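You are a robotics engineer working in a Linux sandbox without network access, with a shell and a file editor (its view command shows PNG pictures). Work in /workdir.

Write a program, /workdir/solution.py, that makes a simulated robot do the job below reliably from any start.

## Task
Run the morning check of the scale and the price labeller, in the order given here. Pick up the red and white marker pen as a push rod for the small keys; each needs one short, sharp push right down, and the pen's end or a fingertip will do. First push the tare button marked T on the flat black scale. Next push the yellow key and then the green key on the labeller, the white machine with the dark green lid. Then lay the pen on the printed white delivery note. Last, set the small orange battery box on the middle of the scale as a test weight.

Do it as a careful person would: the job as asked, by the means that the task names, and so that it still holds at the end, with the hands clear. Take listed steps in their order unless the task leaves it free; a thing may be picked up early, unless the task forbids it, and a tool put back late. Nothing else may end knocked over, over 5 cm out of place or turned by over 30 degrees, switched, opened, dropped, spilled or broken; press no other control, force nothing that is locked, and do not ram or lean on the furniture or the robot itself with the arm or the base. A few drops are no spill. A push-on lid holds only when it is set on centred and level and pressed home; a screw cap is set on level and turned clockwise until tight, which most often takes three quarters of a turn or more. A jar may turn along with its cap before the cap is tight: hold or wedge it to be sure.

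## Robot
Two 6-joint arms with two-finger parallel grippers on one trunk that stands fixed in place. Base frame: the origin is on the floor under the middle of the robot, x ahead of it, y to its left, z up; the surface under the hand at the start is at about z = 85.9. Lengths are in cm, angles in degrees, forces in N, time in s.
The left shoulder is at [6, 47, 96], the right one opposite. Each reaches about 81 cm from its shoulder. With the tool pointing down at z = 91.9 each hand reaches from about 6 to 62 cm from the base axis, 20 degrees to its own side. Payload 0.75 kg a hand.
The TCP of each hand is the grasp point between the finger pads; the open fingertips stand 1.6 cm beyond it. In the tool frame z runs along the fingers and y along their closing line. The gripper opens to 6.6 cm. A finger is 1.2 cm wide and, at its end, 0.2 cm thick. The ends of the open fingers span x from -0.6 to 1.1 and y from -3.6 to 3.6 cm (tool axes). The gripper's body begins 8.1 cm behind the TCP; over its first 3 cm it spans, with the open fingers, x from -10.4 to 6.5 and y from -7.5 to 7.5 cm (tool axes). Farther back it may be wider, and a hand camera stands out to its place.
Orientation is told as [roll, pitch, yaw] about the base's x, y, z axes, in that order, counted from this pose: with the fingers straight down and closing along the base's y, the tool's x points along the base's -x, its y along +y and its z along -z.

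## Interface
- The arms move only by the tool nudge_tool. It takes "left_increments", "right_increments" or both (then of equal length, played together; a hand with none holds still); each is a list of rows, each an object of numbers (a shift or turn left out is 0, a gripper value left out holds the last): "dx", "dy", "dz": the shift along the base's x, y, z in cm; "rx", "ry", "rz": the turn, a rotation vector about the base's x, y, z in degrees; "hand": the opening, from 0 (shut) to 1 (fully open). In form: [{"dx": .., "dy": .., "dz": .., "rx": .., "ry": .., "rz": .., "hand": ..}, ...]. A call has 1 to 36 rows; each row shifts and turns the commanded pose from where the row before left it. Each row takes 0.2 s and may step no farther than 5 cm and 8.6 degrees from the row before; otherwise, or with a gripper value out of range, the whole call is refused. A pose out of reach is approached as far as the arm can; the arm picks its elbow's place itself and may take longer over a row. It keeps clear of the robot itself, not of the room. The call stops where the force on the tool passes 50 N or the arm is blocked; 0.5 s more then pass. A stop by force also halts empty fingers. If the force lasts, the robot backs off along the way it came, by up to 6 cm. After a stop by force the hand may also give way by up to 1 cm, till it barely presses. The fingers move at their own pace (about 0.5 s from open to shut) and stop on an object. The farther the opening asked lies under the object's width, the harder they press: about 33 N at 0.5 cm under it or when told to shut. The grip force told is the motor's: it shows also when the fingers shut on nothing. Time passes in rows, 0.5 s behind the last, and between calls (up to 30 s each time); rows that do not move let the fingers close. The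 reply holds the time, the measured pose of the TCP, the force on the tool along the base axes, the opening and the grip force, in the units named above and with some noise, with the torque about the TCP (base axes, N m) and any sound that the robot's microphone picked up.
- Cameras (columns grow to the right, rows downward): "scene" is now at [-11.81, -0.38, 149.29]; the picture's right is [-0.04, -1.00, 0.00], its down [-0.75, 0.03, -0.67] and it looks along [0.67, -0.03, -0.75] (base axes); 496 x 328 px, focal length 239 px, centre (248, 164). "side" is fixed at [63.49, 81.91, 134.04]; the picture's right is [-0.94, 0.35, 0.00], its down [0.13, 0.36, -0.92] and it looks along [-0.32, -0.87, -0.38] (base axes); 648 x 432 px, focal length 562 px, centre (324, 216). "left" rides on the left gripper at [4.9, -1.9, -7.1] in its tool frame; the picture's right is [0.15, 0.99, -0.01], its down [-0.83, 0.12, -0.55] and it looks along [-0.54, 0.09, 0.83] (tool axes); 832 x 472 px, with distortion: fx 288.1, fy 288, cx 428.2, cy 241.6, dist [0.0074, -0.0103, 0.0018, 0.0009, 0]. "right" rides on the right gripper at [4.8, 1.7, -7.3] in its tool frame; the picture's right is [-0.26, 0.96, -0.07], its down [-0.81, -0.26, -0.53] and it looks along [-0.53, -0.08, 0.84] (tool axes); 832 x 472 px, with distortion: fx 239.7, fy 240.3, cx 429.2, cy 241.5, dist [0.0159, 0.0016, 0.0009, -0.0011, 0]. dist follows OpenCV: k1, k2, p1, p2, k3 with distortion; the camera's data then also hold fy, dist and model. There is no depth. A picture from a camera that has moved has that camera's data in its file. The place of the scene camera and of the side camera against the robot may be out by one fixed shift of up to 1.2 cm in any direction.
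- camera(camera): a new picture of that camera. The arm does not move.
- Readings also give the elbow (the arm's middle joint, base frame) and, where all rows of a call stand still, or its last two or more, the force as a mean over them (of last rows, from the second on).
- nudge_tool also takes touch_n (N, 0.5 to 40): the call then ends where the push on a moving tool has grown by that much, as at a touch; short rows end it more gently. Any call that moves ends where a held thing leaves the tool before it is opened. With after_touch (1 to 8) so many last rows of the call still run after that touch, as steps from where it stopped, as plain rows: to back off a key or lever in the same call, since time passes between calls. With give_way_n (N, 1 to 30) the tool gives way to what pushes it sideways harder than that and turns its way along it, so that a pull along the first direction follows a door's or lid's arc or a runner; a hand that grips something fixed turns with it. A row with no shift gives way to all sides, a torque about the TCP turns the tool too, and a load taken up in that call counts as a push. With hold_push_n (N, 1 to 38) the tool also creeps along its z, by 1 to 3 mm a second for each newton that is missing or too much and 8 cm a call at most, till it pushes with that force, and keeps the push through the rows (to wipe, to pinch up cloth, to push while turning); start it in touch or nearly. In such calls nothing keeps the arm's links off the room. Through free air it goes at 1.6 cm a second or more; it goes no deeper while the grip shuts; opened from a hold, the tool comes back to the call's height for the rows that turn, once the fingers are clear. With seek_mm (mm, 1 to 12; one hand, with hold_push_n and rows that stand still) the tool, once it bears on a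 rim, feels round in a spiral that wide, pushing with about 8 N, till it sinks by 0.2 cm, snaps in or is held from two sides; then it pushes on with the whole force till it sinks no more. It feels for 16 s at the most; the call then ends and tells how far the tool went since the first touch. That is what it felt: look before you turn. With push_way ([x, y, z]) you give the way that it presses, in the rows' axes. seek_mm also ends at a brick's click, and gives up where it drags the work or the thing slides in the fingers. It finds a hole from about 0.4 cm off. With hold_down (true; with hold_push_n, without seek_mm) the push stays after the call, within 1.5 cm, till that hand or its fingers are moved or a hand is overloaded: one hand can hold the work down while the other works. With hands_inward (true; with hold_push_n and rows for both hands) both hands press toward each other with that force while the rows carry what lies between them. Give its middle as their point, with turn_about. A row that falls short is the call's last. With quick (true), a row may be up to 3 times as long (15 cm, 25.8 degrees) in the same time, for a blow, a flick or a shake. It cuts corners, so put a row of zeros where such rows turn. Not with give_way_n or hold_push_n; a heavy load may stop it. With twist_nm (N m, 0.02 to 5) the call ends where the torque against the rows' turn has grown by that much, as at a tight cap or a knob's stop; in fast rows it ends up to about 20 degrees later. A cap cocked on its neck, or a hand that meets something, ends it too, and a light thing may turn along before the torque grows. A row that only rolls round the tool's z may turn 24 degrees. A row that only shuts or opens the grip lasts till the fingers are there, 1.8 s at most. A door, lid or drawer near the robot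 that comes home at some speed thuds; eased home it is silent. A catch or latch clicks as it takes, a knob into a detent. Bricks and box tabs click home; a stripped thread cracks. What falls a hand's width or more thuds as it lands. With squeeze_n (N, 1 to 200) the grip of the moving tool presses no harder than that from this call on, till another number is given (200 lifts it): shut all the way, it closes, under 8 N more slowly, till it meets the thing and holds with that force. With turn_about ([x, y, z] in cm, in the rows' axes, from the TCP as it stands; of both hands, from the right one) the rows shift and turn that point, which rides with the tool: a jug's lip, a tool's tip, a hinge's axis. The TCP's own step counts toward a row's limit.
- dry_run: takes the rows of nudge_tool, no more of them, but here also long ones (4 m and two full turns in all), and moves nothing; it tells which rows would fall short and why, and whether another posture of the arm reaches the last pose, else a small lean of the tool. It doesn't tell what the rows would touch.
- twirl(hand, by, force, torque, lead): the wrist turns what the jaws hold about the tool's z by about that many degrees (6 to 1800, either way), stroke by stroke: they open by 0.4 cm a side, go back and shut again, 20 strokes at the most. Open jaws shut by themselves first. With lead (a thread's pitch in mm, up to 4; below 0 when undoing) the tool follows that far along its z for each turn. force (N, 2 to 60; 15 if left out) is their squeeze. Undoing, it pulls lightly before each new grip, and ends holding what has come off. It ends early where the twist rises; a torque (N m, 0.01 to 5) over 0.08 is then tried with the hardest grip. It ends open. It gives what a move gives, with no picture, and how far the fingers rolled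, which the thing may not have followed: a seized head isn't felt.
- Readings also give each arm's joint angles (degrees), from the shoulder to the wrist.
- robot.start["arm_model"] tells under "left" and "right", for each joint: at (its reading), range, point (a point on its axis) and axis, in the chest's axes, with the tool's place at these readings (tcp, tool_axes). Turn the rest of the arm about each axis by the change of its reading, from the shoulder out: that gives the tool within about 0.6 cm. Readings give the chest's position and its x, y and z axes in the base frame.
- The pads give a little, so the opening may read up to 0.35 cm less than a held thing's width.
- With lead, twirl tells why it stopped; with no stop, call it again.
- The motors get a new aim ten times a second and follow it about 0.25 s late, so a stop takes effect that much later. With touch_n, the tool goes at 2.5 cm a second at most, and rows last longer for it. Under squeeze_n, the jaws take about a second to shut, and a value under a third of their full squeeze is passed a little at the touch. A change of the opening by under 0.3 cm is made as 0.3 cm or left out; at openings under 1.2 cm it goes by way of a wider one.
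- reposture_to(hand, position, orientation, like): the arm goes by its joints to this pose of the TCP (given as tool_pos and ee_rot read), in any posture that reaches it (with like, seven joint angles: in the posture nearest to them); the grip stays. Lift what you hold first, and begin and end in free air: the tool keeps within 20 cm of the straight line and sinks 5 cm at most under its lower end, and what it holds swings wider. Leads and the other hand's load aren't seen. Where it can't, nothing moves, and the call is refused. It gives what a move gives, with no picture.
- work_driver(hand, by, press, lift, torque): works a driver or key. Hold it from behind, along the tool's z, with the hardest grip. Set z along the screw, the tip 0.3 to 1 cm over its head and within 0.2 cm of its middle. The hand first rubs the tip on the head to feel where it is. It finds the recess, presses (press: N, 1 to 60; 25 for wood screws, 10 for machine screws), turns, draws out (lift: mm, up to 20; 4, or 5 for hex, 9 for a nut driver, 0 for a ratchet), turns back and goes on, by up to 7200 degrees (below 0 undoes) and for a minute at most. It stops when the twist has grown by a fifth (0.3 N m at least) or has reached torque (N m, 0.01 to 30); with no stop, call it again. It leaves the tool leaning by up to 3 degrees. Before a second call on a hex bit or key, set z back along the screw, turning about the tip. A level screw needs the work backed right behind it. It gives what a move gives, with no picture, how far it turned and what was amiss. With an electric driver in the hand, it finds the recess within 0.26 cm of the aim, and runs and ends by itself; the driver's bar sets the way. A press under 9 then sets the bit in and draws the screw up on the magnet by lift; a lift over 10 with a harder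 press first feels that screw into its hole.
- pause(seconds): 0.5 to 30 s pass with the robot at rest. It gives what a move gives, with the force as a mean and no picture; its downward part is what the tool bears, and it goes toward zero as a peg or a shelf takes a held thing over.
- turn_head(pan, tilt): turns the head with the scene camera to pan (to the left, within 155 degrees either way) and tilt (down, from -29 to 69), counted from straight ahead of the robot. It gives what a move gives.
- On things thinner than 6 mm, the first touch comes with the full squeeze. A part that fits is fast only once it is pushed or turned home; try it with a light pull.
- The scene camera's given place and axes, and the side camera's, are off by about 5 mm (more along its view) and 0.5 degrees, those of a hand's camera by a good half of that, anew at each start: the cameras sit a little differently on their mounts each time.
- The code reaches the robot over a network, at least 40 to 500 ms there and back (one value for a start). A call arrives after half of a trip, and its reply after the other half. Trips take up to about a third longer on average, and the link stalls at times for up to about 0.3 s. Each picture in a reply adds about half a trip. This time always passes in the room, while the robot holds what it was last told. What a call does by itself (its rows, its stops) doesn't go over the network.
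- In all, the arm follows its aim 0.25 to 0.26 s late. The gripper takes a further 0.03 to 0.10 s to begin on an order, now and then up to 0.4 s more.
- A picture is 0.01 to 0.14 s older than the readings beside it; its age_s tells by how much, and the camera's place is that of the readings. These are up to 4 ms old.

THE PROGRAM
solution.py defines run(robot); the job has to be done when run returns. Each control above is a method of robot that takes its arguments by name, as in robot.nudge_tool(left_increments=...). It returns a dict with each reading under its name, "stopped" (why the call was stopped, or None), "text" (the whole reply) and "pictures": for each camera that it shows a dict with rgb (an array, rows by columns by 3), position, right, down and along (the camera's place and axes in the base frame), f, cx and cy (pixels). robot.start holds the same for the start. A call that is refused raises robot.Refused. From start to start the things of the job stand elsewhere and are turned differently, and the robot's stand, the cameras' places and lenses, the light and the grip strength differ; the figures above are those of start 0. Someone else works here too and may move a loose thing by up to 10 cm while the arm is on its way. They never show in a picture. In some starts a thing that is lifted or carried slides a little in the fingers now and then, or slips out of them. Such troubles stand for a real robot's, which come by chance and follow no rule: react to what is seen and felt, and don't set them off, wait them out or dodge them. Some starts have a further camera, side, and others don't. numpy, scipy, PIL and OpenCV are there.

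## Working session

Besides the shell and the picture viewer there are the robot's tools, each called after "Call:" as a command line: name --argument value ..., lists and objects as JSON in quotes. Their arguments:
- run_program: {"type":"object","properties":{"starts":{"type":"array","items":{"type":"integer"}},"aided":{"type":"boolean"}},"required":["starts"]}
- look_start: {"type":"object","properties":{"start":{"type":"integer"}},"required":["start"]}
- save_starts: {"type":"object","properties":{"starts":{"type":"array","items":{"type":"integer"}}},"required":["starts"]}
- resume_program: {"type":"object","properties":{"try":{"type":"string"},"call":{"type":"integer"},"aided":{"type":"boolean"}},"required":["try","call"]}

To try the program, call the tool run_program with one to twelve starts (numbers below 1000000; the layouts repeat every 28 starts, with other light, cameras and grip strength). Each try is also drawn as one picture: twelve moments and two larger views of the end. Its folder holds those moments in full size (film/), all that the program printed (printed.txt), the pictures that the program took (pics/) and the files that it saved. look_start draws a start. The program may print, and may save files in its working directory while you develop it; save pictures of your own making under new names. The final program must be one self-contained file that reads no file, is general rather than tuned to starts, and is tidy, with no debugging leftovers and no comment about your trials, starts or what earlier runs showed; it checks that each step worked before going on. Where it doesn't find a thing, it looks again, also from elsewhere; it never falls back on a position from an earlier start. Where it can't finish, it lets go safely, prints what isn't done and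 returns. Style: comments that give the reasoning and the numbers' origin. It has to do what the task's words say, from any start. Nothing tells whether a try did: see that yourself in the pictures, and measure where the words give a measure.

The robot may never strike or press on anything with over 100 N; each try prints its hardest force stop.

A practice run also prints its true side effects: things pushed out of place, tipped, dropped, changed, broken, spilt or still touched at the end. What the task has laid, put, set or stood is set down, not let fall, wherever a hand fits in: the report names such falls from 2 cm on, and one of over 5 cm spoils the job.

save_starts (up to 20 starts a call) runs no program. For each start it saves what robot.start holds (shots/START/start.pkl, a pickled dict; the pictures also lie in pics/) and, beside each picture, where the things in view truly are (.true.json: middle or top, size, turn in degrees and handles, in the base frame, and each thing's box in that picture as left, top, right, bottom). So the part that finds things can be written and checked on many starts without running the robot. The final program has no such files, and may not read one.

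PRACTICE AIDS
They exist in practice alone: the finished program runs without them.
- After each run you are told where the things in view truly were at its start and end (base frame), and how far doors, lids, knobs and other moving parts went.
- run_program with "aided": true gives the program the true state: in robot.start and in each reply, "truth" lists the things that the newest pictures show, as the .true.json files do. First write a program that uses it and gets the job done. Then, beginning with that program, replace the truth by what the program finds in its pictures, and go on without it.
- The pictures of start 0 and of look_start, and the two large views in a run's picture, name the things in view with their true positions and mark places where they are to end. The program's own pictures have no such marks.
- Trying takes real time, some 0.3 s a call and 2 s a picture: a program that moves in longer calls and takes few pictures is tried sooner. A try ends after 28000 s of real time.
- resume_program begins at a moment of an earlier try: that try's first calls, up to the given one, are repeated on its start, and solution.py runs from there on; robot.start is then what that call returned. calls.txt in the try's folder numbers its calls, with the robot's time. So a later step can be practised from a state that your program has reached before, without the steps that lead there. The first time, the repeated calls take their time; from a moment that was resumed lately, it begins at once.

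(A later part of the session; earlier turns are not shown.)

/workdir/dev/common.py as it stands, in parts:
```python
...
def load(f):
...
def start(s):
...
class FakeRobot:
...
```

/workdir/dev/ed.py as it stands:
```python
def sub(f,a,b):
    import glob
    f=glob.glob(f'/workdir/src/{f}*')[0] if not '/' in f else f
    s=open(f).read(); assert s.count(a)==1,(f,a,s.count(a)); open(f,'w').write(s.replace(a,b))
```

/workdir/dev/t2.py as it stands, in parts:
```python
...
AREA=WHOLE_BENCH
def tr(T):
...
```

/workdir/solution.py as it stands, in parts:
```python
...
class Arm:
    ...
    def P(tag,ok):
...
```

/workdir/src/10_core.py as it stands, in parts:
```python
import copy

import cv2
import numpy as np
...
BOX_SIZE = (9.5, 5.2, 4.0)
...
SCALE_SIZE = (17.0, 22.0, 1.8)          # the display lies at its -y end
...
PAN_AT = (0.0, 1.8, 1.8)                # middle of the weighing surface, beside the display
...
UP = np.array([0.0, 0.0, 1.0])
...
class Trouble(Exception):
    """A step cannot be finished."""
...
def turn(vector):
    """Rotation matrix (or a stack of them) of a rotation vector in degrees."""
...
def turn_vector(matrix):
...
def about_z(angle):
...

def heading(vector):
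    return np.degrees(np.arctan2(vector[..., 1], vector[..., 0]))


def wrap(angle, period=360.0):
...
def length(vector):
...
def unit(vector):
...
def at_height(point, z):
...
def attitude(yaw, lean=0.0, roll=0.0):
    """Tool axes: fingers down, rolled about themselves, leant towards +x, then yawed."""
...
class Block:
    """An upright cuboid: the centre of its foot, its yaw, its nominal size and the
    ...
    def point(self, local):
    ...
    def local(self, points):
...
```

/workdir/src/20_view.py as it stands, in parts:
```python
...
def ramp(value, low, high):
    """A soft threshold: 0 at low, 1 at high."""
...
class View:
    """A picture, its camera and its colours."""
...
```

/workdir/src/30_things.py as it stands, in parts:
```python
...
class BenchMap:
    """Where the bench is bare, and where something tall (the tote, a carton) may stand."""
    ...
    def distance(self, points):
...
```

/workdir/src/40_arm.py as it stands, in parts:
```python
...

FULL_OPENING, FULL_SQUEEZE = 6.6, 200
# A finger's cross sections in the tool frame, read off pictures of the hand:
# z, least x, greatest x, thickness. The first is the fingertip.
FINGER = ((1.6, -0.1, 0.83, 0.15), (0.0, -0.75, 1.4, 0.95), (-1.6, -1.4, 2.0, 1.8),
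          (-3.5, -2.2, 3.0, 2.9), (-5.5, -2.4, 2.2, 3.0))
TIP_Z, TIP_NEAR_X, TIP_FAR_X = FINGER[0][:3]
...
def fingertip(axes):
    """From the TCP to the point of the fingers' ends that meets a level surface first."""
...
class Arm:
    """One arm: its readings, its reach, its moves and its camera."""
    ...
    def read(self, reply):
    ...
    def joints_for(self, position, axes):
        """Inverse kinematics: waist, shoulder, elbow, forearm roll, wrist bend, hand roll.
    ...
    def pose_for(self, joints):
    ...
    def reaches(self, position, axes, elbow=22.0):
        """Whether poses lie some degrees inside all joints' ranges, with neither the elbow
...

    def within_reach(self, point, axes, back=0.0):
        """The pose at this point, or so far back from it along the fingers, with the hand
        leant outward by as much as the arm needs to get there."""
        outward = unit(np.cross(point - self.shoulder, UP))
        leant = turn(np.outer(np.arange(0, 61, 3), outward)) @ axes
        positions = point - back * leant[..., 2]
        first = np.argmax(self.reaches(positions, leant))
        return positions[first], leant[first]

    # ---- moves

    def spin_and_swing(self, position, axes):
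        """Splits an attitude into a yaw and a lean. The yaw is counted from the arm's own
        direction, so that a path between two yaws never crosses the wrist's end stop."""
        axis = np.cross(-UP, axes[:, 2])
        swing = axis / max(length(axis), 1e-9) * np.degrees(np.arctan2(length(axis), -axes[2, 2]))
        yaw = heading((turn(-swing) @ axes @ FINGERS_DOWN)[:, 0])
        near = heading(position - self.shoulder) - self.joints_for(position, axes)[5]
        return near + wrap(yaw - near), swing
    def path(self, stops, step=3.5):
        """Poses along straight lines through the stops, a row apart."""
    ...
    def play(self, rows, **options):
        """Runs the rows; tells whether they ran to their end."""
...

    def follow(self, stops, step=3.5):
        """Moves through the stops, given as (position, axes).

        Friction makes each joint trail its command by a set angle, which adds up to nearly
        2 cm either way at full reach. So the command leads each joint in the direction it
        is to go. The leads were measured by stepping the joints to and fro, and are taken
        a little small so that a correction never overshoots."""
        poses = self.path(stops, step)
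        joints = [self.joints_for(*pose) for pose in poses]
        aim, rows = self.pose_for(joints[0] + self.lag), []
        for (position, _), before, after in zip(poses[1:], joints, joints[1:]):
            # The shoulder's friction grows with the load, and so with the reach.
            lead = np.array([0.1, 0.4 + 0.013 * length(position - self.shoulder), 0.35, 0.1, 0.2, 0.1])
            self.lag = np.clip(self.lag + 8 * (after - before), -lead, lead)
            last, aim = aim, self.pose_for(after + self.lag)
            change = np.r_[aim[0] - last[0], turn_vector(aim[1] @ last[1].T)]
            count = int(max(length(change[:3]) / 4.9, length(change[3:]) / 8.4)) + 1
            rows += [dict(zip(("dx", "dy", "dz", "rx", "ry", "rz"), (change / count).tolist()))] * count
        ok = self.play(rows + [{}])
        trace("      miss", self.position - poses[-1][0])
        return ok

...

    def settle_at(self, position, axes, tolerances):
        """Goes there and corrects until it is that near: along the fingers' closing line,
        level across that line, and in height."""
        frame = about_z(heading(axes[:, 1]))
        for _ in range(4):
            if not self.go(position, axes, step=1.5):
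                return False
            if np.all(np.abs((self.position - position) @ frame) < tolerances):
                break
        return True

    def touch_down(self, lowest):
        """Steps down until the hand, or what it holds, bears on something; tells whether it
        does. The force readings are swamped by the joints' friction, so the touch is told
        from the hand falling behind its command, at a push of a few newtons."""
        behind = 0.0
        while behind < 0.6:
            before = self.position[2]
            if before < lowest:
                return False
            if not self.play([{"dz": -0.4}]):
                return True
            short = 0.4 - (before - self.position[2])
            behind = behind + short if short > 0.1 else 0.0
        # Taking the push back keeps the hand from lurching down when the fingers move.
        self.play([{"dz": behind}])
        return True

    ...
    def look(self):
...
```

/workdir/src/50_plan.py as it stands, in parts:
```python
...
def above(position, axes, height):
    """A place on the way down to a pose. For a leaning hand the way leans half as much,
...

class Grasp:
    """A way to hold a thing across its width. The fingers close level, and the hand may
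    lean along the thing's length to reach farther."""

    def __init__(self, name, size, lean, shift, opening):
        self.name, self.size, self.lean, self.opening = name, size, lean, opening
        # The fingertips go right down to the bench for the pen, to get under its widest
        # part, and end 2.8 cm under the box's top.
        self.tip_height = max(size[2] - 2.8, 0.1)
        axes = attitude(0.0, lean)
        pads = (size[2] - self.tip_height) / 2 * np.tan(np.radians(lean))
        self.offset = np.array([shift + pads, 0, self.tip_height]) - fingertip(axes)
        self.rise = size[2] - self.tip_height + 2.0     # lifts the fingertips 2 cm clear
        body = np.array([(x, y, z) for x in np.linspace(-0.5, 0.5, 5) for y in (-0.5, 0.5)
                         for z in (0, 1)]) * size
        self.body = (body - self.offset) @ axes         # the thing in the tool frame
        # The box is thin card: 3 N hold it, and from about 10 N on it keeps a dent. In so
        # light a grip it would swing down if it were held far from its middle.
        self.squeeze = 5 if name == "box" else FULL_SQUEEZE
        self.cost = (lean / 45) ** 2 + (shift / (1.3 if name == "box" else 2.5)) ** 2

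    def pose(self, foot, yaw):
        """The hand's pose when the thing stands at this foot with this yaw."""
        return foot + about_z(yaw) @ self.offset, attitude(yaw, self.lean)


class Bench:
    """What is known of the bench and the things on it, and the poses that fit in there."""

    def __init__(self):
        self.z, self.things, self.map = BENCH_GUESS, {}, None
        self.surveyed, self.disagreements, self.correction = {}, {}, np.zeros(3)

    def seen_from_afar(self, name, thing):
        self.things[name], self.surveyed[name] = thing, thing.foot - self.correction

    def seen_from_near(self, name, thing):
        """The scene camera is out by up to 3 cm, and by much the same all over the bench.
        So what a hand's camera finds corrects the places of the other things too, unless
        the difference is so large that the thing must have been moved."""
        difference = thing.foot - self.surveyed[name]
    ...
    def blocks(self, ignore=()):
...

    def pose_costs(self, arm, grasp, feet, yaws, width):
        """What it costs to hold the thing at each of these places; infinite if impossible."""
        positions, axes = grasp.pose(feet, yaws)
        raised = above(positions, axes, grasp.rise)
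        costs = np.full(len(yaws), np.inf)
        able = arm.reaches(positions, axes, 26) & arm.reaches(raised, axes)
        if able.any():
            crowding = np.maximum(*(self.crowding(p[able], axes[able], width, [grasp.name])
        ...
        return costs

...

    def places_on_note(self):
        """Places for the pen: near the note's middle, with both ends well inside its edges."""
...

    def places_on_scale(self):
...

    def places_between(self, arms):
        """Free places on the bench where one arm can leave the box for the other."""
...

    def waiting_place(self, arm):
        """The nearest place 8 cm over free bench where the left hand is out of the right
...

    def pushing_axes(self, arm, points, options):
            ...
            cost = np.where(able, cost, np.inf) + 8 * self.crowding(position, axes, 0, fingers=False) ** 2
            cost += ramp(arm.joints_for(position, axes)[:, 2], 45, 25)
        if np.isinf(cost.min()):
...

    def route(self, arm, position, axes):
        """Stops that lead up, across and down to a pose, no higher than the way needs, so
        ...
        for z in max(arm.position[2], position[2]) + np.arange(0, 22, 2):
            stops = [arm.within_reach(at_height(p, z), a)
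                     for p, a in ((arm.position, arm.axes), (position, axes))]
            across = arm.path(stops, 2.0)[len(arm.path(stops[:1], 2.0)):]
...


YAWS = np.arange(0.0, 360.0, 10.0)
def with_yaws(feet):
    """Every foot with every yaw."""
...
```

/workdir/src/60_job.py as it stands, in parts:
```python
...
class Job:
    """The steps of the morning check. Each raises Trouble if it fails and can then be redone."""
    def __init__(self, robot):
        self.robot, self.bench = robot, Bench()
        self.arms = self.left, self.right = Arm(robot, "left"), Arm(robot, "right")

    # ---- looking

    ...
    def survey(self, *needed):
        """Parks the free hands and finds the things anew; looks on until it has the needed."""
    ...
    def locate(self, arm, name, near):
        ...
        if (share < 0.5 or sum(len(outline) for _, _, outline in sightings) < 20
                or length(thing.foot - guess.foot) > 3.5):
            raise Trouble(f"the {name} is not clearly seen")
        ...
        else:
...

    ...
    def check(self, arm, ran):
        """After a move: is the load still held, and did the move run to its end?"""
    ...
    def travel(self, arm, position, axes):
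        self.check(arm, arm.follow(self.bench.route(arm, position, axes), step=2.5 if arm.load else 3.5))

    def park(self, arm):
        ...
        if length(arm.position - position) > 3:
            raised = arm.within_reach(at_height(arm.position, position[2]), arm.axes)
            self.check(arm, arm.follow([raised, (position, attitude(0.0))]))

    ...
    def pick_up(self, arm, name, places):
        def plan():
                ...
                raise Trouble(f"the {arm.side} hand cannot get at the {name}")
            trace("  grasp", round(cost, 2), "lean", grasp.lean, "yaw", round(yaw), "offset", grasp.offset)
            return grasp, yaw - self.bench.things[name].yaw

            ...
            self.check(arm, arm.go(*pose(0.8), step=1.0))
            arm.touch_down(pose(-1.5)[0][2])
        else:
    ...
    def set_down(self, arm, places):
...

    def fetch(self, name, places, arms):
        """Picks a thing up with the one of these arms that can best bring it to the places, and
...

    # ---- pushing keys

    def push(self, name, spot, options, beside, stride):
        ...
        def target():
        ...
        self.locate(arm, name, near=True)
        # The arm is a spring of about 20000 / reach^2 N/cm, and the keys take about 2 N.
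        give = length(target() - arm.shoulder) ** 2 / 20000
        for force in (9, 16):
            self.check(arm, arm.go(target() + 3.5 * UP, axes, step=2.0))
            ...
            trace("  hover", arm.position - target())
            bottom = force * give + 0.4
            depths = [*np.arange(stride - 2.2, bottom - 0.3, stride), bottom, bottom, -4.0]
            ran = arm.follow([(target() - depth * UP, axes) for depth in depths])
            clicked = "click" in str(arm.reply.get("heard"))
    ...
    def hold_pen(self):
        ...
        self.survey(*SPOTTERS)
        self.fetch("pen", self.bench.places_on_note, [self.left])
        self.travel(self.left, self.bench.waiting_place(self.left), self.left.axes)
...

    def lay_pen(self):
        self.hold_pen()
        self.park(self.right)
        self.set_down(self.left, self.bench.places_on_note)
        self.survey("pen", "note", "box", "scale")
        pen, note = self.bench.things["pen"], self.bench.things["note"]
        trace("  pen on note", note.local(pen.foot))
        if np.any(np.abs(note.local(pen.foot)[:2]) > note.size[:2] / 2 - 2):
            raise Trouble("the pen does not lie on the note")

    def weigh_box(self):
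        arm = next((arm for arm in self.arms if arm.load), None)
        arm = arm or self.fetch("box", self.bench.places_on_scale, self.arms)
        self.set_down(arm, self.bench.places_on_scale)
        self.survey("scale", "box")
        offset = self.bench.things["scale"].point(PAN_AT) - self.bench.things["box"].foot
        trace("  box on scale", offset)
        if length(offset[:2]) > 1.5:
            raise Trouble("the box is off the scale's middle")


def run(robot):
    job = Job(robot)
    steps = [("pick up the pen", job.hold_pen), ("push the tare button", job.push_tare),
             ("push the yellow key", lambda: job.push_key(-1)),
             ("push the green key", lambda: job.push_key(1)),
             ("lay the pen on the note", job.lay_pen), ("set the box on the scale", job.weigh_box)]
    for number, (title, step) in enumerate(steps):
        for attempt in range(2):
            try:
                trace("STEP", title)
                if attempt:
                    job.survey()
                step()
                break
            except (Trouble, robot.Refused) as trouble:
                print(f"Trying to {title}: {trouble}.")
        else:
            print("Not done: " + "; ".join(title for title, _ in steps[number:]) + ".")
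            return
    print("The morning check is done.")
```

```bash
cd /workdir
python - <<'E'
import sys; sys.path.insert(0,'dev')
from ed import sub
sub('10','''def heading(vector):''','''def about_x(angle):
    return turn(np.multiply.outer(angle, [1.0, 0.0, 0.0]))


def heading(vector):''')

# ---- arm
sub('40','''    def within_reach(self, point, axes, back=0.0):
        """The pose at this point, or so far back from it along the fingers, with the hand
        leant outward by as much as the arm needs to get there."""
        outward = unit(np.cross(point - self.shoulder, UP))
        leant = turn(np.outer(np.arange(0, 61, 3), outward)) @ axes
        positions = point - back * leant[..., 2]
        first = np.argmax(self.reaches(positions, leant))
        return positions[first], leant[first]
''','''    def elbow_for(self, position, axes):
        return self.joints_for(position, axes)[..., 2]

    def within_reach(self, point, axes, back=0.0, elbow=EASY_ELBOW):
        """The pose at this point, or so far back from it along the fingers, with the hand
        leant outward by as much as the arm needs to get there with its elbow bent."""
        outward = unit(np.cross(point - self.shoulder, UP))
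        leant = turn(np.outer(np.arange(0, 61, 3), outward)) @ axes
        positions = point - back * leant[..., 2]
        ease = self.reaches(positions, leant) * np.minimum(self.elbow_for(positions, leant), elbow)
        return positions[ease.argmax()], leant[ease.argmax()]

    def raised(self, position, axes, z):
        """The pose over this one at the height z, with the elbow hardly straighter."""
        elbow = min(self.elbow_for(position, axes) - 3, EASY_ELBOW)
        return self.within_reach(at_height(position, z), axes, elbow=elbow)
''')
sub('40','''FULL_OPENING, FULL_SQUEEZE = 6.6, 200
''','''FULL_OPENING, FULL_SQUEEZE = 6.6, 200
# The straighter the elbow, the larger the force along the arm that the joints' friction
# feigns: 20 N at a bend of 80 degrees, and up to the 50 N that stop a move under 38.
EASY_ELBOW = 42.0
''')
a=open('src/40_arm.py').read()
i=a.index('    def follow(self, stops');j=a.index('    def settle_at(')
a=a[:i]+'''    def follow(self, poses):
        """Moves through the poses, given as (position, axes), about a row for each.

        Friction makes each joint trail its command by a set angle, which adds up to nearly
        2 cm either way at full reach. So the command leads each joint in the direction it
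        is to go. The leads were measured by stepping the joints to and fro, and are taken
        a little small so that a correction never overshoots."""
        before = self.joints_for(self.position, self.axes)
        aim, rows = self.pose_for(before + self.lag), []
        for position, axes in poses:
            after, reach = self.joints_for(position, axes), length(position - self.shoulder)
            # The shoulder's friction grows with its torque, and so with the reach.
            lead = np.array([0.1, 0.4 + 0.013 * reach, 0.35, 0.1, 0.2, 0.1])
            sag = self.give(position) * (self.load.weight if self.load else 0)
            droop = np.degrees([0, sag / reach, 0, 0, 0, 0])
            self.lag = np.clip(self.lag + 8 * (after - before), -lead - droop, lead - droop)
            last, aim, before = aim, self.pose_for(after + self.lag), after
            change = np.r_[aim[0] - last[0], turn_vector(aim[1] @ last[1].T)]
            count = int(max(length(change[:3]) / 4.9, length(change[3:]) / 8.4)) + 1
            rows += [dict(zip(("dx", "dy", "dz", "rx", "ry", "rz"), (change / count).tolist()))] * count
        ok = self.play(rows + [{}])
        trace("      miss", self.position - poses[-1][0])
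        return ok

    def move(self, stops, step=3.5):
        """Moves along straight lines through the stops; tells whether it got to the last.
        A force stop while a stretched arm draws back from the work is the friction's doing
        (see EASY_ELBOW), so the move is then taken up again."""
        poses = self.path(stops, step)[1:]
        for _ in range(5):
            if self.follow(poses):
                return True
            done = np.argmin([length(position - self.position) for position, _ in poses])
            poses = poses[done + 1:] or poses[-1:]
            elbow = self.elbow_for(self.position, self.axes)
            if elbow > EASY_ELBOW + 5 or max(self.elbow_for(*pose) for pose in poses[:4]) < elbow - 2:
                break
        return False

    def go(self, position, axes, step=3.5):
        return self.move([(position, axes)], step)

'''+a[j:]
open('src/40_arm.py','w').write(a)
sub('40','''    # ---- moves
''','''    def give(self, position):
        """How far the hand yields up or down, in cm per N; measured by pushing on the bench."""
        return length(position - self.shoulder) ** 2 / 20000

    # ---- moves
''')
sub('40','def touch_down(self, lowest):','def touch_down(self, lowest, sink=0.0):')
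sub('40','''        # Taking the push back keeps the hand from lurching down when the fingers move.
        self.play([{"dz": behind}])''','''        # With the push taken back, the hand sinks only as far as asked when the fingers move.
        self.play([{"dz": behind - sink}])''')

# ---- plan
a=open('src/50_plan.py').read()
i=a.index('class Grasp:');j=a.index('class Bench:')
a=a[:i]+'''class Grasp:
    """A way to hold a thing across its width. To reach farther, the hand may lean along the
    thing's length or, less gladly since the fingers then close aslant, tilt about it."""

    def __init__(self, name, size, lean, tilt, shift, opening):
        self.name, self.size, self.opening = name, size, opening
        self.lean, self.tilt = lean, tilt
        self.axes = about_x(tilt) @ attitude(0.0, lean)
        # The lower fingertip goes right down to the bench for the pen, to get under its widest
        # part. On the box, 3 to 4 cm of the pads are enough and keep the camera off the bench.
        slant = abs(self.axes[2, 1])
        depth = min(size[2] - 0.1, min(2.8, 4.2 * np.cos(np.radians(lean))) + 2.5 * slant)
        to_tips = (depth - slant * opening) / 2 * self.axes[:, 2] / -self.axes[2, 2]
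        self.offset = (shift, 0, size[2] - depth / 2) + to_tips - fingertip(self.axes)
        self.rise = depth + 2.0                         # lifts the fingertips 2 cm clear
        self.sink = slant * (opening - size[1]) / 2     # the lower fingertip's rise as it closes
        body = np.array([(x, y, z) for x in np.linspace(-0.5, 0.5, 5) for y in (-0.5, 0.5)
                         for z in (0, 1)]) * size
        self.body = (body - self.offset) @ self.axes    # the thing in the tool frame
        # The box is thin card: 3 N hold it, and from about 10 N on it keeps a dent.
        self.squeeze, self.weight = (6, 4.0) if name == "box" else (FULL_SQUEEZE, 0.2)

    def pose(self, foot, yaw):
        """The hand's pose when the thing stands at this foot with this yaw."""
        return foot + about_z(yaw) @ self.offset, about_z(yaw) @ self.axes


def grasp_options(name, size):
    """Rows of (cost, lean, tilt, shift, opening), the cheapest first."""
    if name == "pen":
        # A narrow opening fits in beside other things, but leaves less room for error.
        tilts, openings, easy_tilt, easy_shift = range(-24, 25, 8), {4.6: 0, 3.2: 0.4}, 16, 2.5
    else:
        # In so light a grip the box would swing down if it were held far from its middle.
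        tilts, openings, easy_tilt, easy_shift = range(-18, 19, 6), {FULL_OPENING: 0}, 7, 1.2
    return sorted(
        ((lean / 50) ** 2 + (tilt / easy_tilt) ** 2 + (shift / easy_shift) ** 2 + narrowness,
         lean, tilt, shift, opening)
        for lean in range(-35, 61, 5) for tilt in tilts for opening, narrowness in openings.items()
        for shift in np.linspace(-0.24, 0.24, 5) * size[0])


'''+a[j:]
i=a.index('    def pose_costs(');j=a.index('    def places_on_note(')
a=a[:i]+'''    def pose_costs(self, arm, grasp, feet, yaws):
        """What it costs to hold the thing at each of these places; infinite if impossible."""
        positions, axes = grasp.pose(feet, yaws)
        raised = above(positions, axes, grasp.rise)
        costs = np.full(len(yaws), np.inf)
        able = arm.reaches(positions, axes, 28) & arm.reaches(raised, axes, 25)
        if able.any():
            poses = [(p[able], axes[able]) for p in (positions, raised)]
            crowding = np.maximum(*(self.crowding(*pose, grasp.opening, [grasp.name]) for pose in poses))
            elbow = np.minimum(*(arm.elbow_for(*pose) for pose in poses))
            costs[able] = (np.where(crowding > 1.0, np.inf, 8 * crowding ** 2)
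                           + (1 + grasp.weight / 2) * ramp(elbow, 55, 25) ** 2
                           + 0.2 * (arm.joints_for(*poses[0])[:, 5] / 170) ** 2)
        return costs

    def best_place(self, arm, grasp, places, limit=np.inf):
        """The cheapest of the places (feet, yaws, costs); returns (cost, foot, yaw)."""
        feet, yaws, costs = places
        best = (np.inf, None, None)
        order = np.argsort(costs)
        for some in np.array_split(order, len(order) // 300 + 1):
            if len(some) and costs[some[0]] < min(best[0], limit):
                total = costs[some] + self.pose_costs(arm, grasp, feet[some], yaws[some])
                if total.min() < best[0]:
                    best = (total.min(), feet[some[total.argmin()]], yaws[some[total.argmin()]])
        return best

    def best_grasp(self, arm, name, places):
        """The grasp that serves best for both picking up and setting down at one of the
        places; returns (cost, grasp, the thing's yaw as the hand takes it)."""
        thing = self.things[name]
        yaws = thing.yaw + np.array([0.0, 180.0])
        # Keeping the present yaw, if it is as good, saves half a turn after each new look.
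        turning = 0.3 * np.abs(wrap(yaws - heading(arm.axes[:, 1]) + 90)) / 180
        best = (np.inf, None, None)
        for cost, *option in grasp_options(name, thing.size):
            if cost >= best[0]:
                break
            grasp = Grasp(name, thing.size, *option)
            costs = cost + turning + self.pose_costs(arm, grasp, thing.foot, yaws)
            if costs.min() < best[0]:
                cost = costs.min() + self.best_place(arm, grasp, places, best[0] - costs.min())[0]
                if cost < best[0]:
                    best = (cost, grasp, yaws[costs.argmin()])
        return best

'''+a[j:]
i=a.index('    def places_between(');j=a.index('    def waiting_place(')
a=a[:i]+'''    def free_places(self, name, arms):
        """A dozen free spots on the bench, with all yaws, that these arms reach best."""
        spots = self.map.plan.points[::5, ::5].reshape(-1, 3) * (1, 1, 0) + self.z * UP
        reach = np.max([length((spots - arm.shoulder)[:, :2]) for arm in arms], axis=0)
        room = np.min([block.distance(spots + UP) for block in self.blocks([name, "note"])]
                      + [self.map.distance(spots), self.map.at(self.map.inland, spots)], axis=0)
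        # The pen's ends and the box's corners lie within 7 cm of their middles.
        costs = ((np.maximum(10 - room, 0) / 3) ** 2
                 + ramp(self.things["note"].distance(spots), 7, 0))
        chosen = [k for k in np.argsort(costs + ((reach - 50) / 7) ** 2) if room[k] > 7][:12]
        feet, yaws = with_yaws(spots[chosen])
        return feet, yaws, np.repeat(costs[chosen], len(YAWS))

    def places_between(self, giver, taker):
        """Places where one arm can leave the box so that the other can take it."""
        feet, yaws, costs = self.free_places("box", [giver, taker])
        size = self.things["box"].size
        taking = [cost + self.pose_costs(taker, Grasp("box", size, lean, tilt, shift, opening), feet, yaws + half)
                  for cost, lean, tilt, shift, opening in grasp_options("box", size)
                  if lean % 10 == 0 and lean >= 0 and tilt == shift == 0 for half in (0, 180)]
        return feet, yaws, costs + np.min(taking, axis=0)

'''+a[j:]
open('src/50_plan.py','w').write(a)
sub('50','''            stops = [arm.within_reach(at_height(p, z), a)
                     for p, a in ((arm.position, arm.axes), (position, axes))]''','''            stops = [arm.raised(arm.position, arm.axes, z), arm.raised(position, axes, z)]''')
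sub('50','cost += ramp(arm.joints_for(position, axes)[:, 2], 45, 25)','cost += 2 * ramp(arm.elbow_for(position, axes), 55, 25) ** 2')
E
cat > dev/t4.py <<'E'
exec(open('/workdir/dev/t2.py').read().split("if __name__")[0])
import time
def trace(*a): pass
class NoMap:
    def __init__(s,M,T):
        s.__dict__.update(M.__dict__);P=s.plan.points
        s.room=np.full(P.shape[:2],99.)
        Y,G=(np.array(T[k]['centre']) for k in('clear key','print key'));B=Block((Y+G)/2,heading(G-Y)-90,[1,1,1])
        s.room=np.maximum(length((P-B.point([9,32,0]))[...,:2])-5,0);s.inland=B.local(P)[...,0]+32
    at=BenchMap.at;distance=BenchMap.distance;TALL=12.5
M0=BenchMap(View(load('runs/007_start1/v001.pkl')['pic']),86,[])
def world(s):
    d,T=start(s);t=tr(T);B=Bench();B.z=z=T['delivery note']['centre'][2]
    for k,sz in(('pen',(13.5,1.8,1.8)),('note',(21,14.8,0)),('scale',SCALE_SIZE),('box',BOX_SIZE),('keys',(4.4,10.6,10.35))): B.things[k]=Block(at_height(t[k][0],z),t[k][1],sz)
    f=f'runs/007_start{s}/v001.pkl'
    if os.path.exists(f):
        v=View(load(f)['pic']);B.things={k:fn(v,z,AREA) for k,fn in(('pen',spot_pen),('note',spot_note),('scale',spot_scale),('keys',spot_keys),('box',spot_box))}
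        B.map=BenchMap(v,z,B.blocks(['keys']))
    else: B.map=NoMap(M0,T)
    return B,Arm(FakeRobot(d),'left'),Arm(FakeRobot(d),'right')
if __name__=='__main__':
  for s in range(28):
    B,L,R=world(s);t0=time.time();o=f'{s}'
    def sh(A,n,pl):
        c,g,y=B.best_grasp(A,n,pl)
        if not g: return 'inf',g
        _,f,y2=B.best_place(A,g,pl)
        return f'{c:.1f}/l{g.lean}t{g.tilt}e{A.elbow_for(*g.pose(B.things[n].foot,y)):.0f},{A.elbow_for(*g.pose(f,y2)):.0f}',g
    pl=B.places_on_note();x,g=sh(L,'pen',pl);o+=' pen '+x
    if g:
        c,f,y=B.best_place(L,g,pl);o+=f' o{g.opening} at{length(f-B.things["note"].foot):.1f}'
    o+=' | box L '+sh(L,'box',B.places_on_scale())[0]+' R '+sh(R,'box',B.places_on_scale())[0]+' relay L '+sh(L,'box',B.places_between(L,R))[0]
    print(o,f'{time.time()-t0:.1f}s')
E
python dev/t4.py
```

```text
0 pen 0.9/l40t0e121,44 o4.6 at0.0 | box L inf R 0.1/l5t0e57,64 relay L 4.8/l-25t-6e33,55 1.1s
1 pen 0.1/l10t0e94,53 o4.6 at0.0 | box L inf R inf relay L 3.1/l55t0e34,61 0.6s
2 pen 0.1/l5t0e100,57 o4.6 at0.0 | box L 2.8/l55t0e55,41 R 0.8/l40t0e51,99 relay L 1.5/l-35t0e52,55 0.5s
3 pen 0.2/l0t0e102,73 o4.6 at0.0 | box L 0.9/l40t0e117,51 R 0.6/l30t0e52,92 relay L 0.7/l0t0e91,76 0.3s
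4 pen 0.2/l15t0e116,54 o4.6 at0.0 | box L 5.5/l55t-6e51,30 R 2.8/l50t6e39,109 relay L 2.1/l55t0e42,55 0.5s
5 pen 0.1/l5t0e71,55 o4.6 at0.0 | box L 3.4/l50t0e69,29 R 13.5/l20t-18e30,96 relay L 1.0/l35t0e54,68 0.6s
6 pen 2.1/l-25t0e104,58 o4.6 at0.0 | box L 2.9/l40t0e91,42 R 8.4/l55t-6e29,85 relay L 1.9/l-5t0e72,58 1.5s
7 pen 3.1/l40t16e42,32 o4.6 at1.5 | box L inf R 3.3/l45t6e37,95 relay L 0.8/l30t0e57,56 2.0s
8 pen 0.3/l10t0e97,52 o4.6 at0.0 | box L inf R 3.2/l50t-6e38,104 relay L 0.7/l15t0e66,57 0.9s
9 pen 0.0/l0t0e106,58 o4.6 at0.0 | box L 1.3/l50t0e90,50 R 3.0/l55t0e42,80 relay L 0.9/l-5t0e100,65 0.4s
10 pen 0.1/l5t0e97,54 o4.6 at0.0 | box L 5.5/l55t-6e45,35 R 1.2/l50t0e51,93 relay L 2.2/l0t-6e51,57 1.0s
11 pen 0.4/l25t0e103,53 o4.6 at0.0 | box L 16.9/l55t-18e32,31 R 2.4/l50t0e36,104 relay L 11.0/l45t-18e28,57 0.6s
12 pen 0.3/l-10t0e106,54 o4.6 at0.0 | box L 0.7/l35t0e109,49 R inf relay L 1.3/l0t0e81,69 0.6s
13 pen 0.8/l35t0e93,47 o4.6 at0.0 | box L 9.9/l60t0e76,29 R 15.4/l55t18e28,60 relay L 2.1/l40t0e55,49 0.9s
14 pen 0.2/l0t0e115,57 o4.6 at0.0 | box L 1.0/l45t0e83,51 R 11.7/l60t12e31,85 relay L 0.9/l10t0e64,66 0.5s
15 pen 0.6/l-25t0e68,49 o4.6 at0.0 | box L 1.0/l45t0e62,49 R 4.8/l55t6e33,75 relay L 1.3/l30t0e53,71 0.6s
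16 pen 0.2/l0t0e107,73 o4.6 at0.0 | box L 0.7/l35t0e109,53 R 1.0/l40t0e48,83 relay L 1.9/l0t0e82,73 0.4s
17 pen 0.4/l30t0e94,49 o4.6 at0.0 | box L inf R 1.3/l45t0e46,105 relay L 1.4/l40t0e86,51 0.9s
18 pen 0.1/l5t0e106,58 o4.6 at0.0 | box L 0.8/l40t0e84,51 R inf relay L 1.6/l10t0e58,70 0.5s
19 pen 0.0/l5t0e93,57 o4.6 at0.0 | box L 2.9/l40t-6e41,49 R 11.4/l60t12e32,102 relay L 3.0/l40t-6e41,82 0.5s
20 pen 0.1/l0t0e101,60 o4.6 at0.0 | box L 0.8/l40t0e119,50 R inf relay L 0.8/l0t0e104,67 0.4s
21 pen 0.2/l5t0e107,60 o4.6 at0.0 | box L 0.7/l35t0e122,48 R inf relay L 0.7/l0t0e97,67 0.4s
22 pen 0.5/l20t0e69,48 o4.6 at0.0 | box L 17.8/l60t-18e48,33 R inf relay L 4.8/l55t0e29,59 0.6s
23 pen 0.1/l0t0e122,64 o4.6 at0.0 | box L 0.6/l35t0e108,54 R inf relay L 1.7/l0t0e93,68 0.4s
24 pen 0.0/l0t0e118,65 o4.6 at0.0 | box L 1.6/l30t0e75,56 R 1.4/l20t0e52,77 relay L 1.3/l-5t0e77,81 0.4s
25 pen 0.1/l0t0e87,66 o4.6 at0.0 | box L 2.6/l50t0e83,41 R 0.4/l25t0e58,83 relay L 1.0/l15t0e65,56 0.5s
26 pen 0.2/l0t0e111,61 o4.6 at0.0 | box L 0.6/l35t0e70,55 R 11.4/l60t12e33,78 relay L 1.0/l10t0e58,81 0.4s
27 pen 0.3/l15t0e98,54 o4.6 at0.0 | box L 2.1/l45t0e93,39 R 0.7/l35t0e54,101 relay L 0.6/l5t0e60,58 0.5s
```

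```bash
cd /workdir && python - <<'E'
import sys; sys.path.insert(0,'dev')
from ed import sub
sub('60','arm.follow(self.bench.route(arm, position, axes), step=2.5 if arm.load else 3.5)','arm.move(self.bench.route(arm, position, axes), step=2.5 if arm.load else 3.5)')
sub('60','''            raised = arm.within_reach(at_height(arm.position, position[2]), arm.axes)
            self.check(arm, arm.follow([raised, (position, attitude(0.0))]))''','''            raised = arm.raised(arm.position, arm.axes, position[2])
            self.check(arm, arm.move([raised, (position, attitude(0.0))]))''')
sub('60','length(thing.foot - guess.foot) > 3.5):','length(thing.foot - guess.foot) > (3.5 if near else 6)):')
sub('60','"lean", grasp.lean,','"lean", grasp.lean, "tilt", grasp.tilt,')
sub('60','arm.touch_down(pose(-1.5)[0][2])','arm.touch_down(pose(-1.5)[0][2], grasp.sink)')
a=open('src/60_job.py').read()
i=a.index('    def fetch(');j=a.index('    # ---- pushing keys')
a=a[:i]+a[j:]
i=a.index('    def lay_pen(')
a=a[:i]+'''    def lay_pen(self):
        self.hold_pen()
        self.park(self.right)
        self.set_down(self.left, self.bench.places_on_note)
        self.survey("pen", "note", "box", "scale")
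        if not self.pen_on_note():
            raise Trouble("the pen does not lie on the note")

    def pen_on_note(self):
        pen, note = self.bench.things["pen"], self.bench.things["note"]
        trace("  pen on note", note.local(pen.foot))
        return np.all(np.abs(note.local(pen.foot)[:2]) < note.size[:2] / 2 - 2)

    def plan_box(self):
        """The arm that is to take the box next, and the places to which it is to bring it:
        onto the scale or, if that is awkward for both, to where the other can take over."""
        options = []
        for arm, other in (self.arms, self.arms[::-1]):
            for places, detour in ((self.bench.places_on_scale, 0),
                                   (partial(self.bench.places_between, arm, other), 2 + 3 * self.handovers)):
                options.append((self.bench.best_grasp(arm, "box", places())[0] + detour, arm, places))
        trace("  plan box", np.array([option[0] for option in options]))
        return min(options, key=lambda option: option[0])[1:]

    def weigh_box(self):
        places = None
        while places != self.bench.places_on_scale:
            if not (self.left.load or self.right.load):
                self.errand = self.plan_box()
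                self.pick_up(self.errand[0], "box", self.errand[1])
            arm, places = self.errand
            self.set_down(arm, places)
            self.handovers += 1
            self.survey("scale", "box")
        offset = self.bench.things["scale"].point(PAN_AT) - self.bench.things["box"].foot
        trace("  box on scale", offset)
        if length(offset[:2]) > 1.5:
            raise Trouble("the box is off the scale's middle")

    def keep_pen_on_note(self):
        if self.left.load or not self.pen_on_note():
            self.lay_pen()

    def let_go(self, arm):
        """Leaves whatever the hand holds on a free part of the bench and draws back."""
        if arm.load:
            self.set_down(arm, partial(self.bench.free_places, arm.load.name, [arm]))
        self.park(arm)

    def attempt(self, title, step, look_again=True):
        """Tries a step up to five times; tells whether it was done."""
        for number in range(5):
            try:
                trace("STEP", title)
                if number and look_again:
                    self.survey()
                step()
                return True
            except (Trouble, self.robot.Refused) as trouble:
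                print(f"Trying to {title}: {trouble}.")
        return False


def run(robot):
    job = Job(robot)
    steps = [("pick up the pen", job.hold_pen),
             ("push the tare button", job.push_tare),
             ("push the yellow key", partial(job.push_key, -1)),
             ("push the green key", partial(job.push_key, 1)),
             ("lay the pen on the note", job.lay_pen),
             ("set the box on the scale", job.weigh_box),
             ("see that the pen is still on the note", job.keep_pen_on_note)]
    while steps and job.attempt(*steps[0]):
        del steps[0]
    for arm in job.arms[::-1]:
        job.attempt(f"clear the {arm.side} hand", partial(job.let_go, arm), look_again=False)
    print("Not done: " + "; ".join(title for title, _ in steps) + "." if steps
          else "The morning check is done.")
'''
open('src/60_job.py','w').write(a)
sub('60','self.fetch("pen", self.bench.places_on_note, [self.left])','self.pick_up(self.left, "pen", self.bench.places_on_note)')
sub('60','''Arm(robot, "left"), Arm(robot, "right")
''','''Arm(robot, "left"), Arm(robot, "right")
        self.errand, self.handovers = None, 0
''')
sub('60','''        # The arm is a spring of about 20000 / reach^2 N/cm, and the keys take about 2 N.
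        give = length(target() - arm.shoulder) ** 2 / 20000
        for force''','''        # The keys take about 2 N; the rest is for the joints' friction and errors in height.
        for force''')
sub('60','bottom = force * give + 0.4','bottom = force * arm.give(target()) + 0.4')
sub('60','ran = arm.follow([(target() - depth * UP, axes) for depth in depths])','ran = arm.follow(arm.path([(target() - depth * UP, axes) for depth in depths])[1:])')
sub('10','import copy\n','import copy\nfrom functools import partial\n')
E
./mk
```

```text
(no output)
```

Call:
run_program --starts '[1,7,22,0]' --aided true

```text
start 1: the program ran to its end; ended at 200 s after 95 calls; force stops 0; side effects: none; picture: runs/017_start1/film.png
truly, at the start (base frame, cm): marker pen middle [43.7, 31.7, 87.0], turned 28.0 degrees; kitchen scale tare button middle [51.0, -30.2, 88.0], slid to -0.0 (shut 0.0, open 0.2); clear key middle [64.8, -23.9, 96.3], slid to -0.0 (shut 0.0, open 0.2); print key middle [65.4, -18.4, 96.3], slid to -0.0 (shut 0.0, open 0.2); delivery note middle [49.0, 13.1, 86.1], turned 3.0 degrees; battery box middle [55.3, -5.1, 88.1], turned 135.0 degrees; kitchen scale pan top [45.0, -20.0, 87.9], turned 3.0 degrees; kitchen scale middle [45.0, -21.8, 87.0], turned 3.0 degrees
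truly, at the end (base frame, cm): marker pen middle [49.3, 13.4, 87.1], turned -31.0 degrees; kitchen scale tare button middle [51.1, -30.1, 88.0], slid to -0.0 (shut 0.0, open 0.2); clear key middle [64.8, -23.9, 96.3], slid to -0.0 (shut 0.0, open 0.2); print key middle [65.4, -18.4, 96.3], slid to -0.0 (shut 0.0, open 0.2); delivery note middle [48.7, 12.1, 86.1], turned 3.0 degrees; battery box middle [55.3, -5.1, 88.1], turned 135.0 degrees; kitchen scale pan top [45.0, -20.0, 87.9], turned 3.0 degrees; kitchen scale middle [45.1, -21.8, 87.0], turned 3.0 degrees; right bench drawer middle [42.7, -41.0, 74.2], slid to 0.0 (shut 0.0, open 33.0)
truly, parts that move: kitchen scale tare button slides from 0 (shut) to 2 (open) mm: -0 at the start, -0 to -0 on the way, -0 at the end; clear key slides from 0 (shut) to 2 (open) mm: -0 at the start, -0 to -0 on the way, -0 at the end; print key slides from 0 (shut) to 2 (open) mm: -0 at the start, -0 to -0 on the way, -0 at the end; right bench drawer slides from 0 (shut) to 330 (open) mm: 0 at the start, 0 to 0 on the way, 0 at the end; left bench drawer slides from 0 (shut) to 330 (open) mm: 0 at the start, 0 to 0 on the way, 0 at the end; labeller roll lid turns from 0 (shut) to 105 (open) degrees: -0 at the start, -0 to -0 on the way, -0 at the end

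start 7: the program ran to its end; ended at 153 s after 46 calls; force stops 0; side effects: none; picture: runs/017_start7/film.png
truly, at the start (base frame, cm): marker pen middle [56.3, 21.7, 87.4], turned -120.0 degrees; kitchen scale tare button middle [56.3, -26.2, 88.4], slid to -0.0 (shut 0.0, open 0.2); clear key middle [69.4, -20.6, 96.7], slid to -0.0 (shut 0.0, open 0.2); print key middle [69.9, -15.1, 96.7], slid to -0.0 (shut 0.0, open 0.2); delivery note middle [69.6, 18.3, 86.5], turned -92.0 degrees; battery box middle [45.1, 7.4, 88.5], turned -172.0 degrees; kitchen scale pan top [49.3, -16.8, 88.3], turned 9.0 degrees; kitchen scale middle [49.5, -18.6, 87.4], turned 9.0 degrees
truly, at the end (base frame, cm): marker pen middle [51.7, 19.3, 87.4], turned -122.0 degrees; clear key middle [69.4, -20.6, 96.7], slid to -0.0 (shut 0.0, open 0.2); print key middle [69.9, -15.1, 96.7], slid to -0.0 (shut 0.0, open 0.2); delivery note middle [69.6, 18.3, 86.5], turned -92.0 degrees; battery box middle [45.1, 7.4, 88.5], turned -172.0 degrees; kitchen scale pan top [49.3, -16.8, 88.3], turned 9.0 degrees; kitchen scale middle [49.5, -18.6, 87.4], turned 9.0 degrees
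truly, parts that move: kitchen scale tare button slides from 0 (shut) to 2 (open) mm: -0 at the start, -0 to -0 on the way, -0 at the end; clear key slides from 0 (shut) to 2 (open) mm: -0 at the start, -0 to -0 on the way, -0 at the end; print key slides from 0 (shut) to 2 (open) mm: -0 at the start, -0 to -0 on the way, -0 at the end; left bench drawer slides from 0 (shut) to 330 (open) mm: 0 at the start, 0 to 0 on the way, 0 at the end

start 22: the program ran to its end; ended at 250 s after 109 calls; force stops 0; side effects: none; picture: runs/017_start22/film.png
truly, at the start (base frame, cm): marker pen middle [37.2, 11.8, 86.2], turned -107.0 degrees; kitchen scale tare button middle [48.6, -33.6, 87.2], slid to -0.0 (shut 0.0, open 0.2); clear key middle [64.0, -23.9, 95.5], slid to -0.0 (shut 0.0, open 0.2); print key middle [64.6, -18.4, 95.5], slid to -0.0 (shut 0.0, open 0.2); delivery note middle [62.1, 21.9, 85.3], turned -15.0 degrees; battery box middle [59.7, -7.1, 87.3], turned 137.0 degrees; kitchen scale pan top [45.3, -22.3, 87.1], turned -12.0 degrees; kitchen scale middle [44.9, -24.1, 86.2], turned -12.0 degrees
truly, at the end (base frame, cm): marker pen middle [61.2, 21.4, 86.2], turned -21.0 degrees; kitchen scale tare button middle [48.6, -33.6, 87.2], slid to -0.0 (shut 0.0, open 0.2); clear key middle [64.0, -23.9, 95.5], slid to -0.0 (shut 0.0, open 0.2); print key middle [64.6, -18.4, 95.5], slid to -0.0 (shut 0.0, open 0.2); delivery note middle [62.1, 21.9, 85.3], turned -15.0 degrees; battery box middle [59.7, -7.1, 87.3], turned 137.0 degrees; kitchen scale pan top [45.3, -22.3, 87.1], turned -12.0 degrees; kitchen scale middle [44.9, -24.1, 86.2], turned -12.0 degrees; right bench drawer middle [42.2, -41.2, 73.4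], slid to 0.0 (shut 0.0, open 33.0)
truly, parts that move: kitchen scale tare button slides from 0 (shut) to 2 (open) mm: -0 at the start, -0 to -0 on the way, -0 at the end; clear key slides from 0 (shut) to 2 (open) mm: -0 at the start, -0 to -0 on the way, -0 at the end; print key slides from 0 (shut) to 2 (open) mm: -0 at the start, -0 to -0 on the way, -0 at the end; right bench drawer slides from 0 (shut) to 330 (open) mm: 0 at the start, 0 to 0 on the way, 0 at the end; left bench drawer slides from 0 (shut) to 330 (open) mm: 0 at the start, 0 to 0 on the way, 0 at the end; labeller roll lid turns from 0 (shut) to 105 (open) degrees: -0 at the start, -0 to -0 on the way, -0 at the end

start 0: the program ran to its end; ended at 171 s after 89 calls; force stops 0; side effects: none; picture: runs/017_start0/film.png
truly, at the start (base frame, cm): marker pen middle [41.9, 31.1, 86.8], turned -175.0 degrees; kitchen scale tare button middle [52.6, -32.1, 87.8], slid to -0.0 (shut 0.0, open 0.2); clear key middle [67.1, -17.8, 96.1], slid to -0.0 (shut 0.0, open 0.2); print key middle [66.5, -12.3, 96.1], slid to -0.0 (shut 0.0, open 0.2); delivery note middle [56.8, 3.1, 85.9], turned -163.0 degrees; battery box middle [36.7, -3.9, 87.9], turned 38.0 degrees; kitchen scale pan top [49.3, -20.8, 87.7], turned -12.0 degrees; kitchen scale middle [49.0, -22.5, 86.8], turned -12.0 degrees
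truly, at the end (base frame, cm): marker pen middle [56.1, 3.1, 86.9], turned 162.0 degrees; clear key middle [67.1, -17.8, 96.1], slid to -0.0 (shut 0.0, open 0.2); print key middle [66.5, -12.3, 96.1], slid to -0.0 (shut 0.0, open 0.2); delivery note middle [56.8, 3.1, 85.9], turned -163.0 degrees; battery box middle [49.6, -21.4, 89.7]; kitchen scale pan top [49.3, -20.8, 87.7], turned -12.0 degrees; bathroom cleaner bottle middle [55.5, 57.3, 89.4], turned 155.0 degrees; kitchen scale middle [49.0, -22.5, 86.8], turned -12.0 degrees; grey tote middle [60.2, 55.1, 91.4], turned -115.0 degrees
truly, parts that move: kitchen scale tare button slides from 0 (shut) to 2 (open) mm: -0 at the start, -0 to -0 on the way, -0 at the end; clear key slides from 0 (shut) to 2 (open) mm: -0 at the start, -0 to -0 on the way, -0 at the end; print key slides from 0 (shut) to 2 (open) mm: -0 at the start, -0 to -0 on the way, -0 at the end; left bench drawer slides from 0 (shut) to 330 (open) mm: 0 at the start, 0 to 0 on the way, 0 at the end; right bench drawer slides from 0 (shut) to 330 (open) mm: 0 at the start, 0 to 0 on the way, 0 at the end; labeller roll lid turns from 0 (shut) to 105 (open) degrees: -0 at the start, -0 to -0 on the way, -0 at the end
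```

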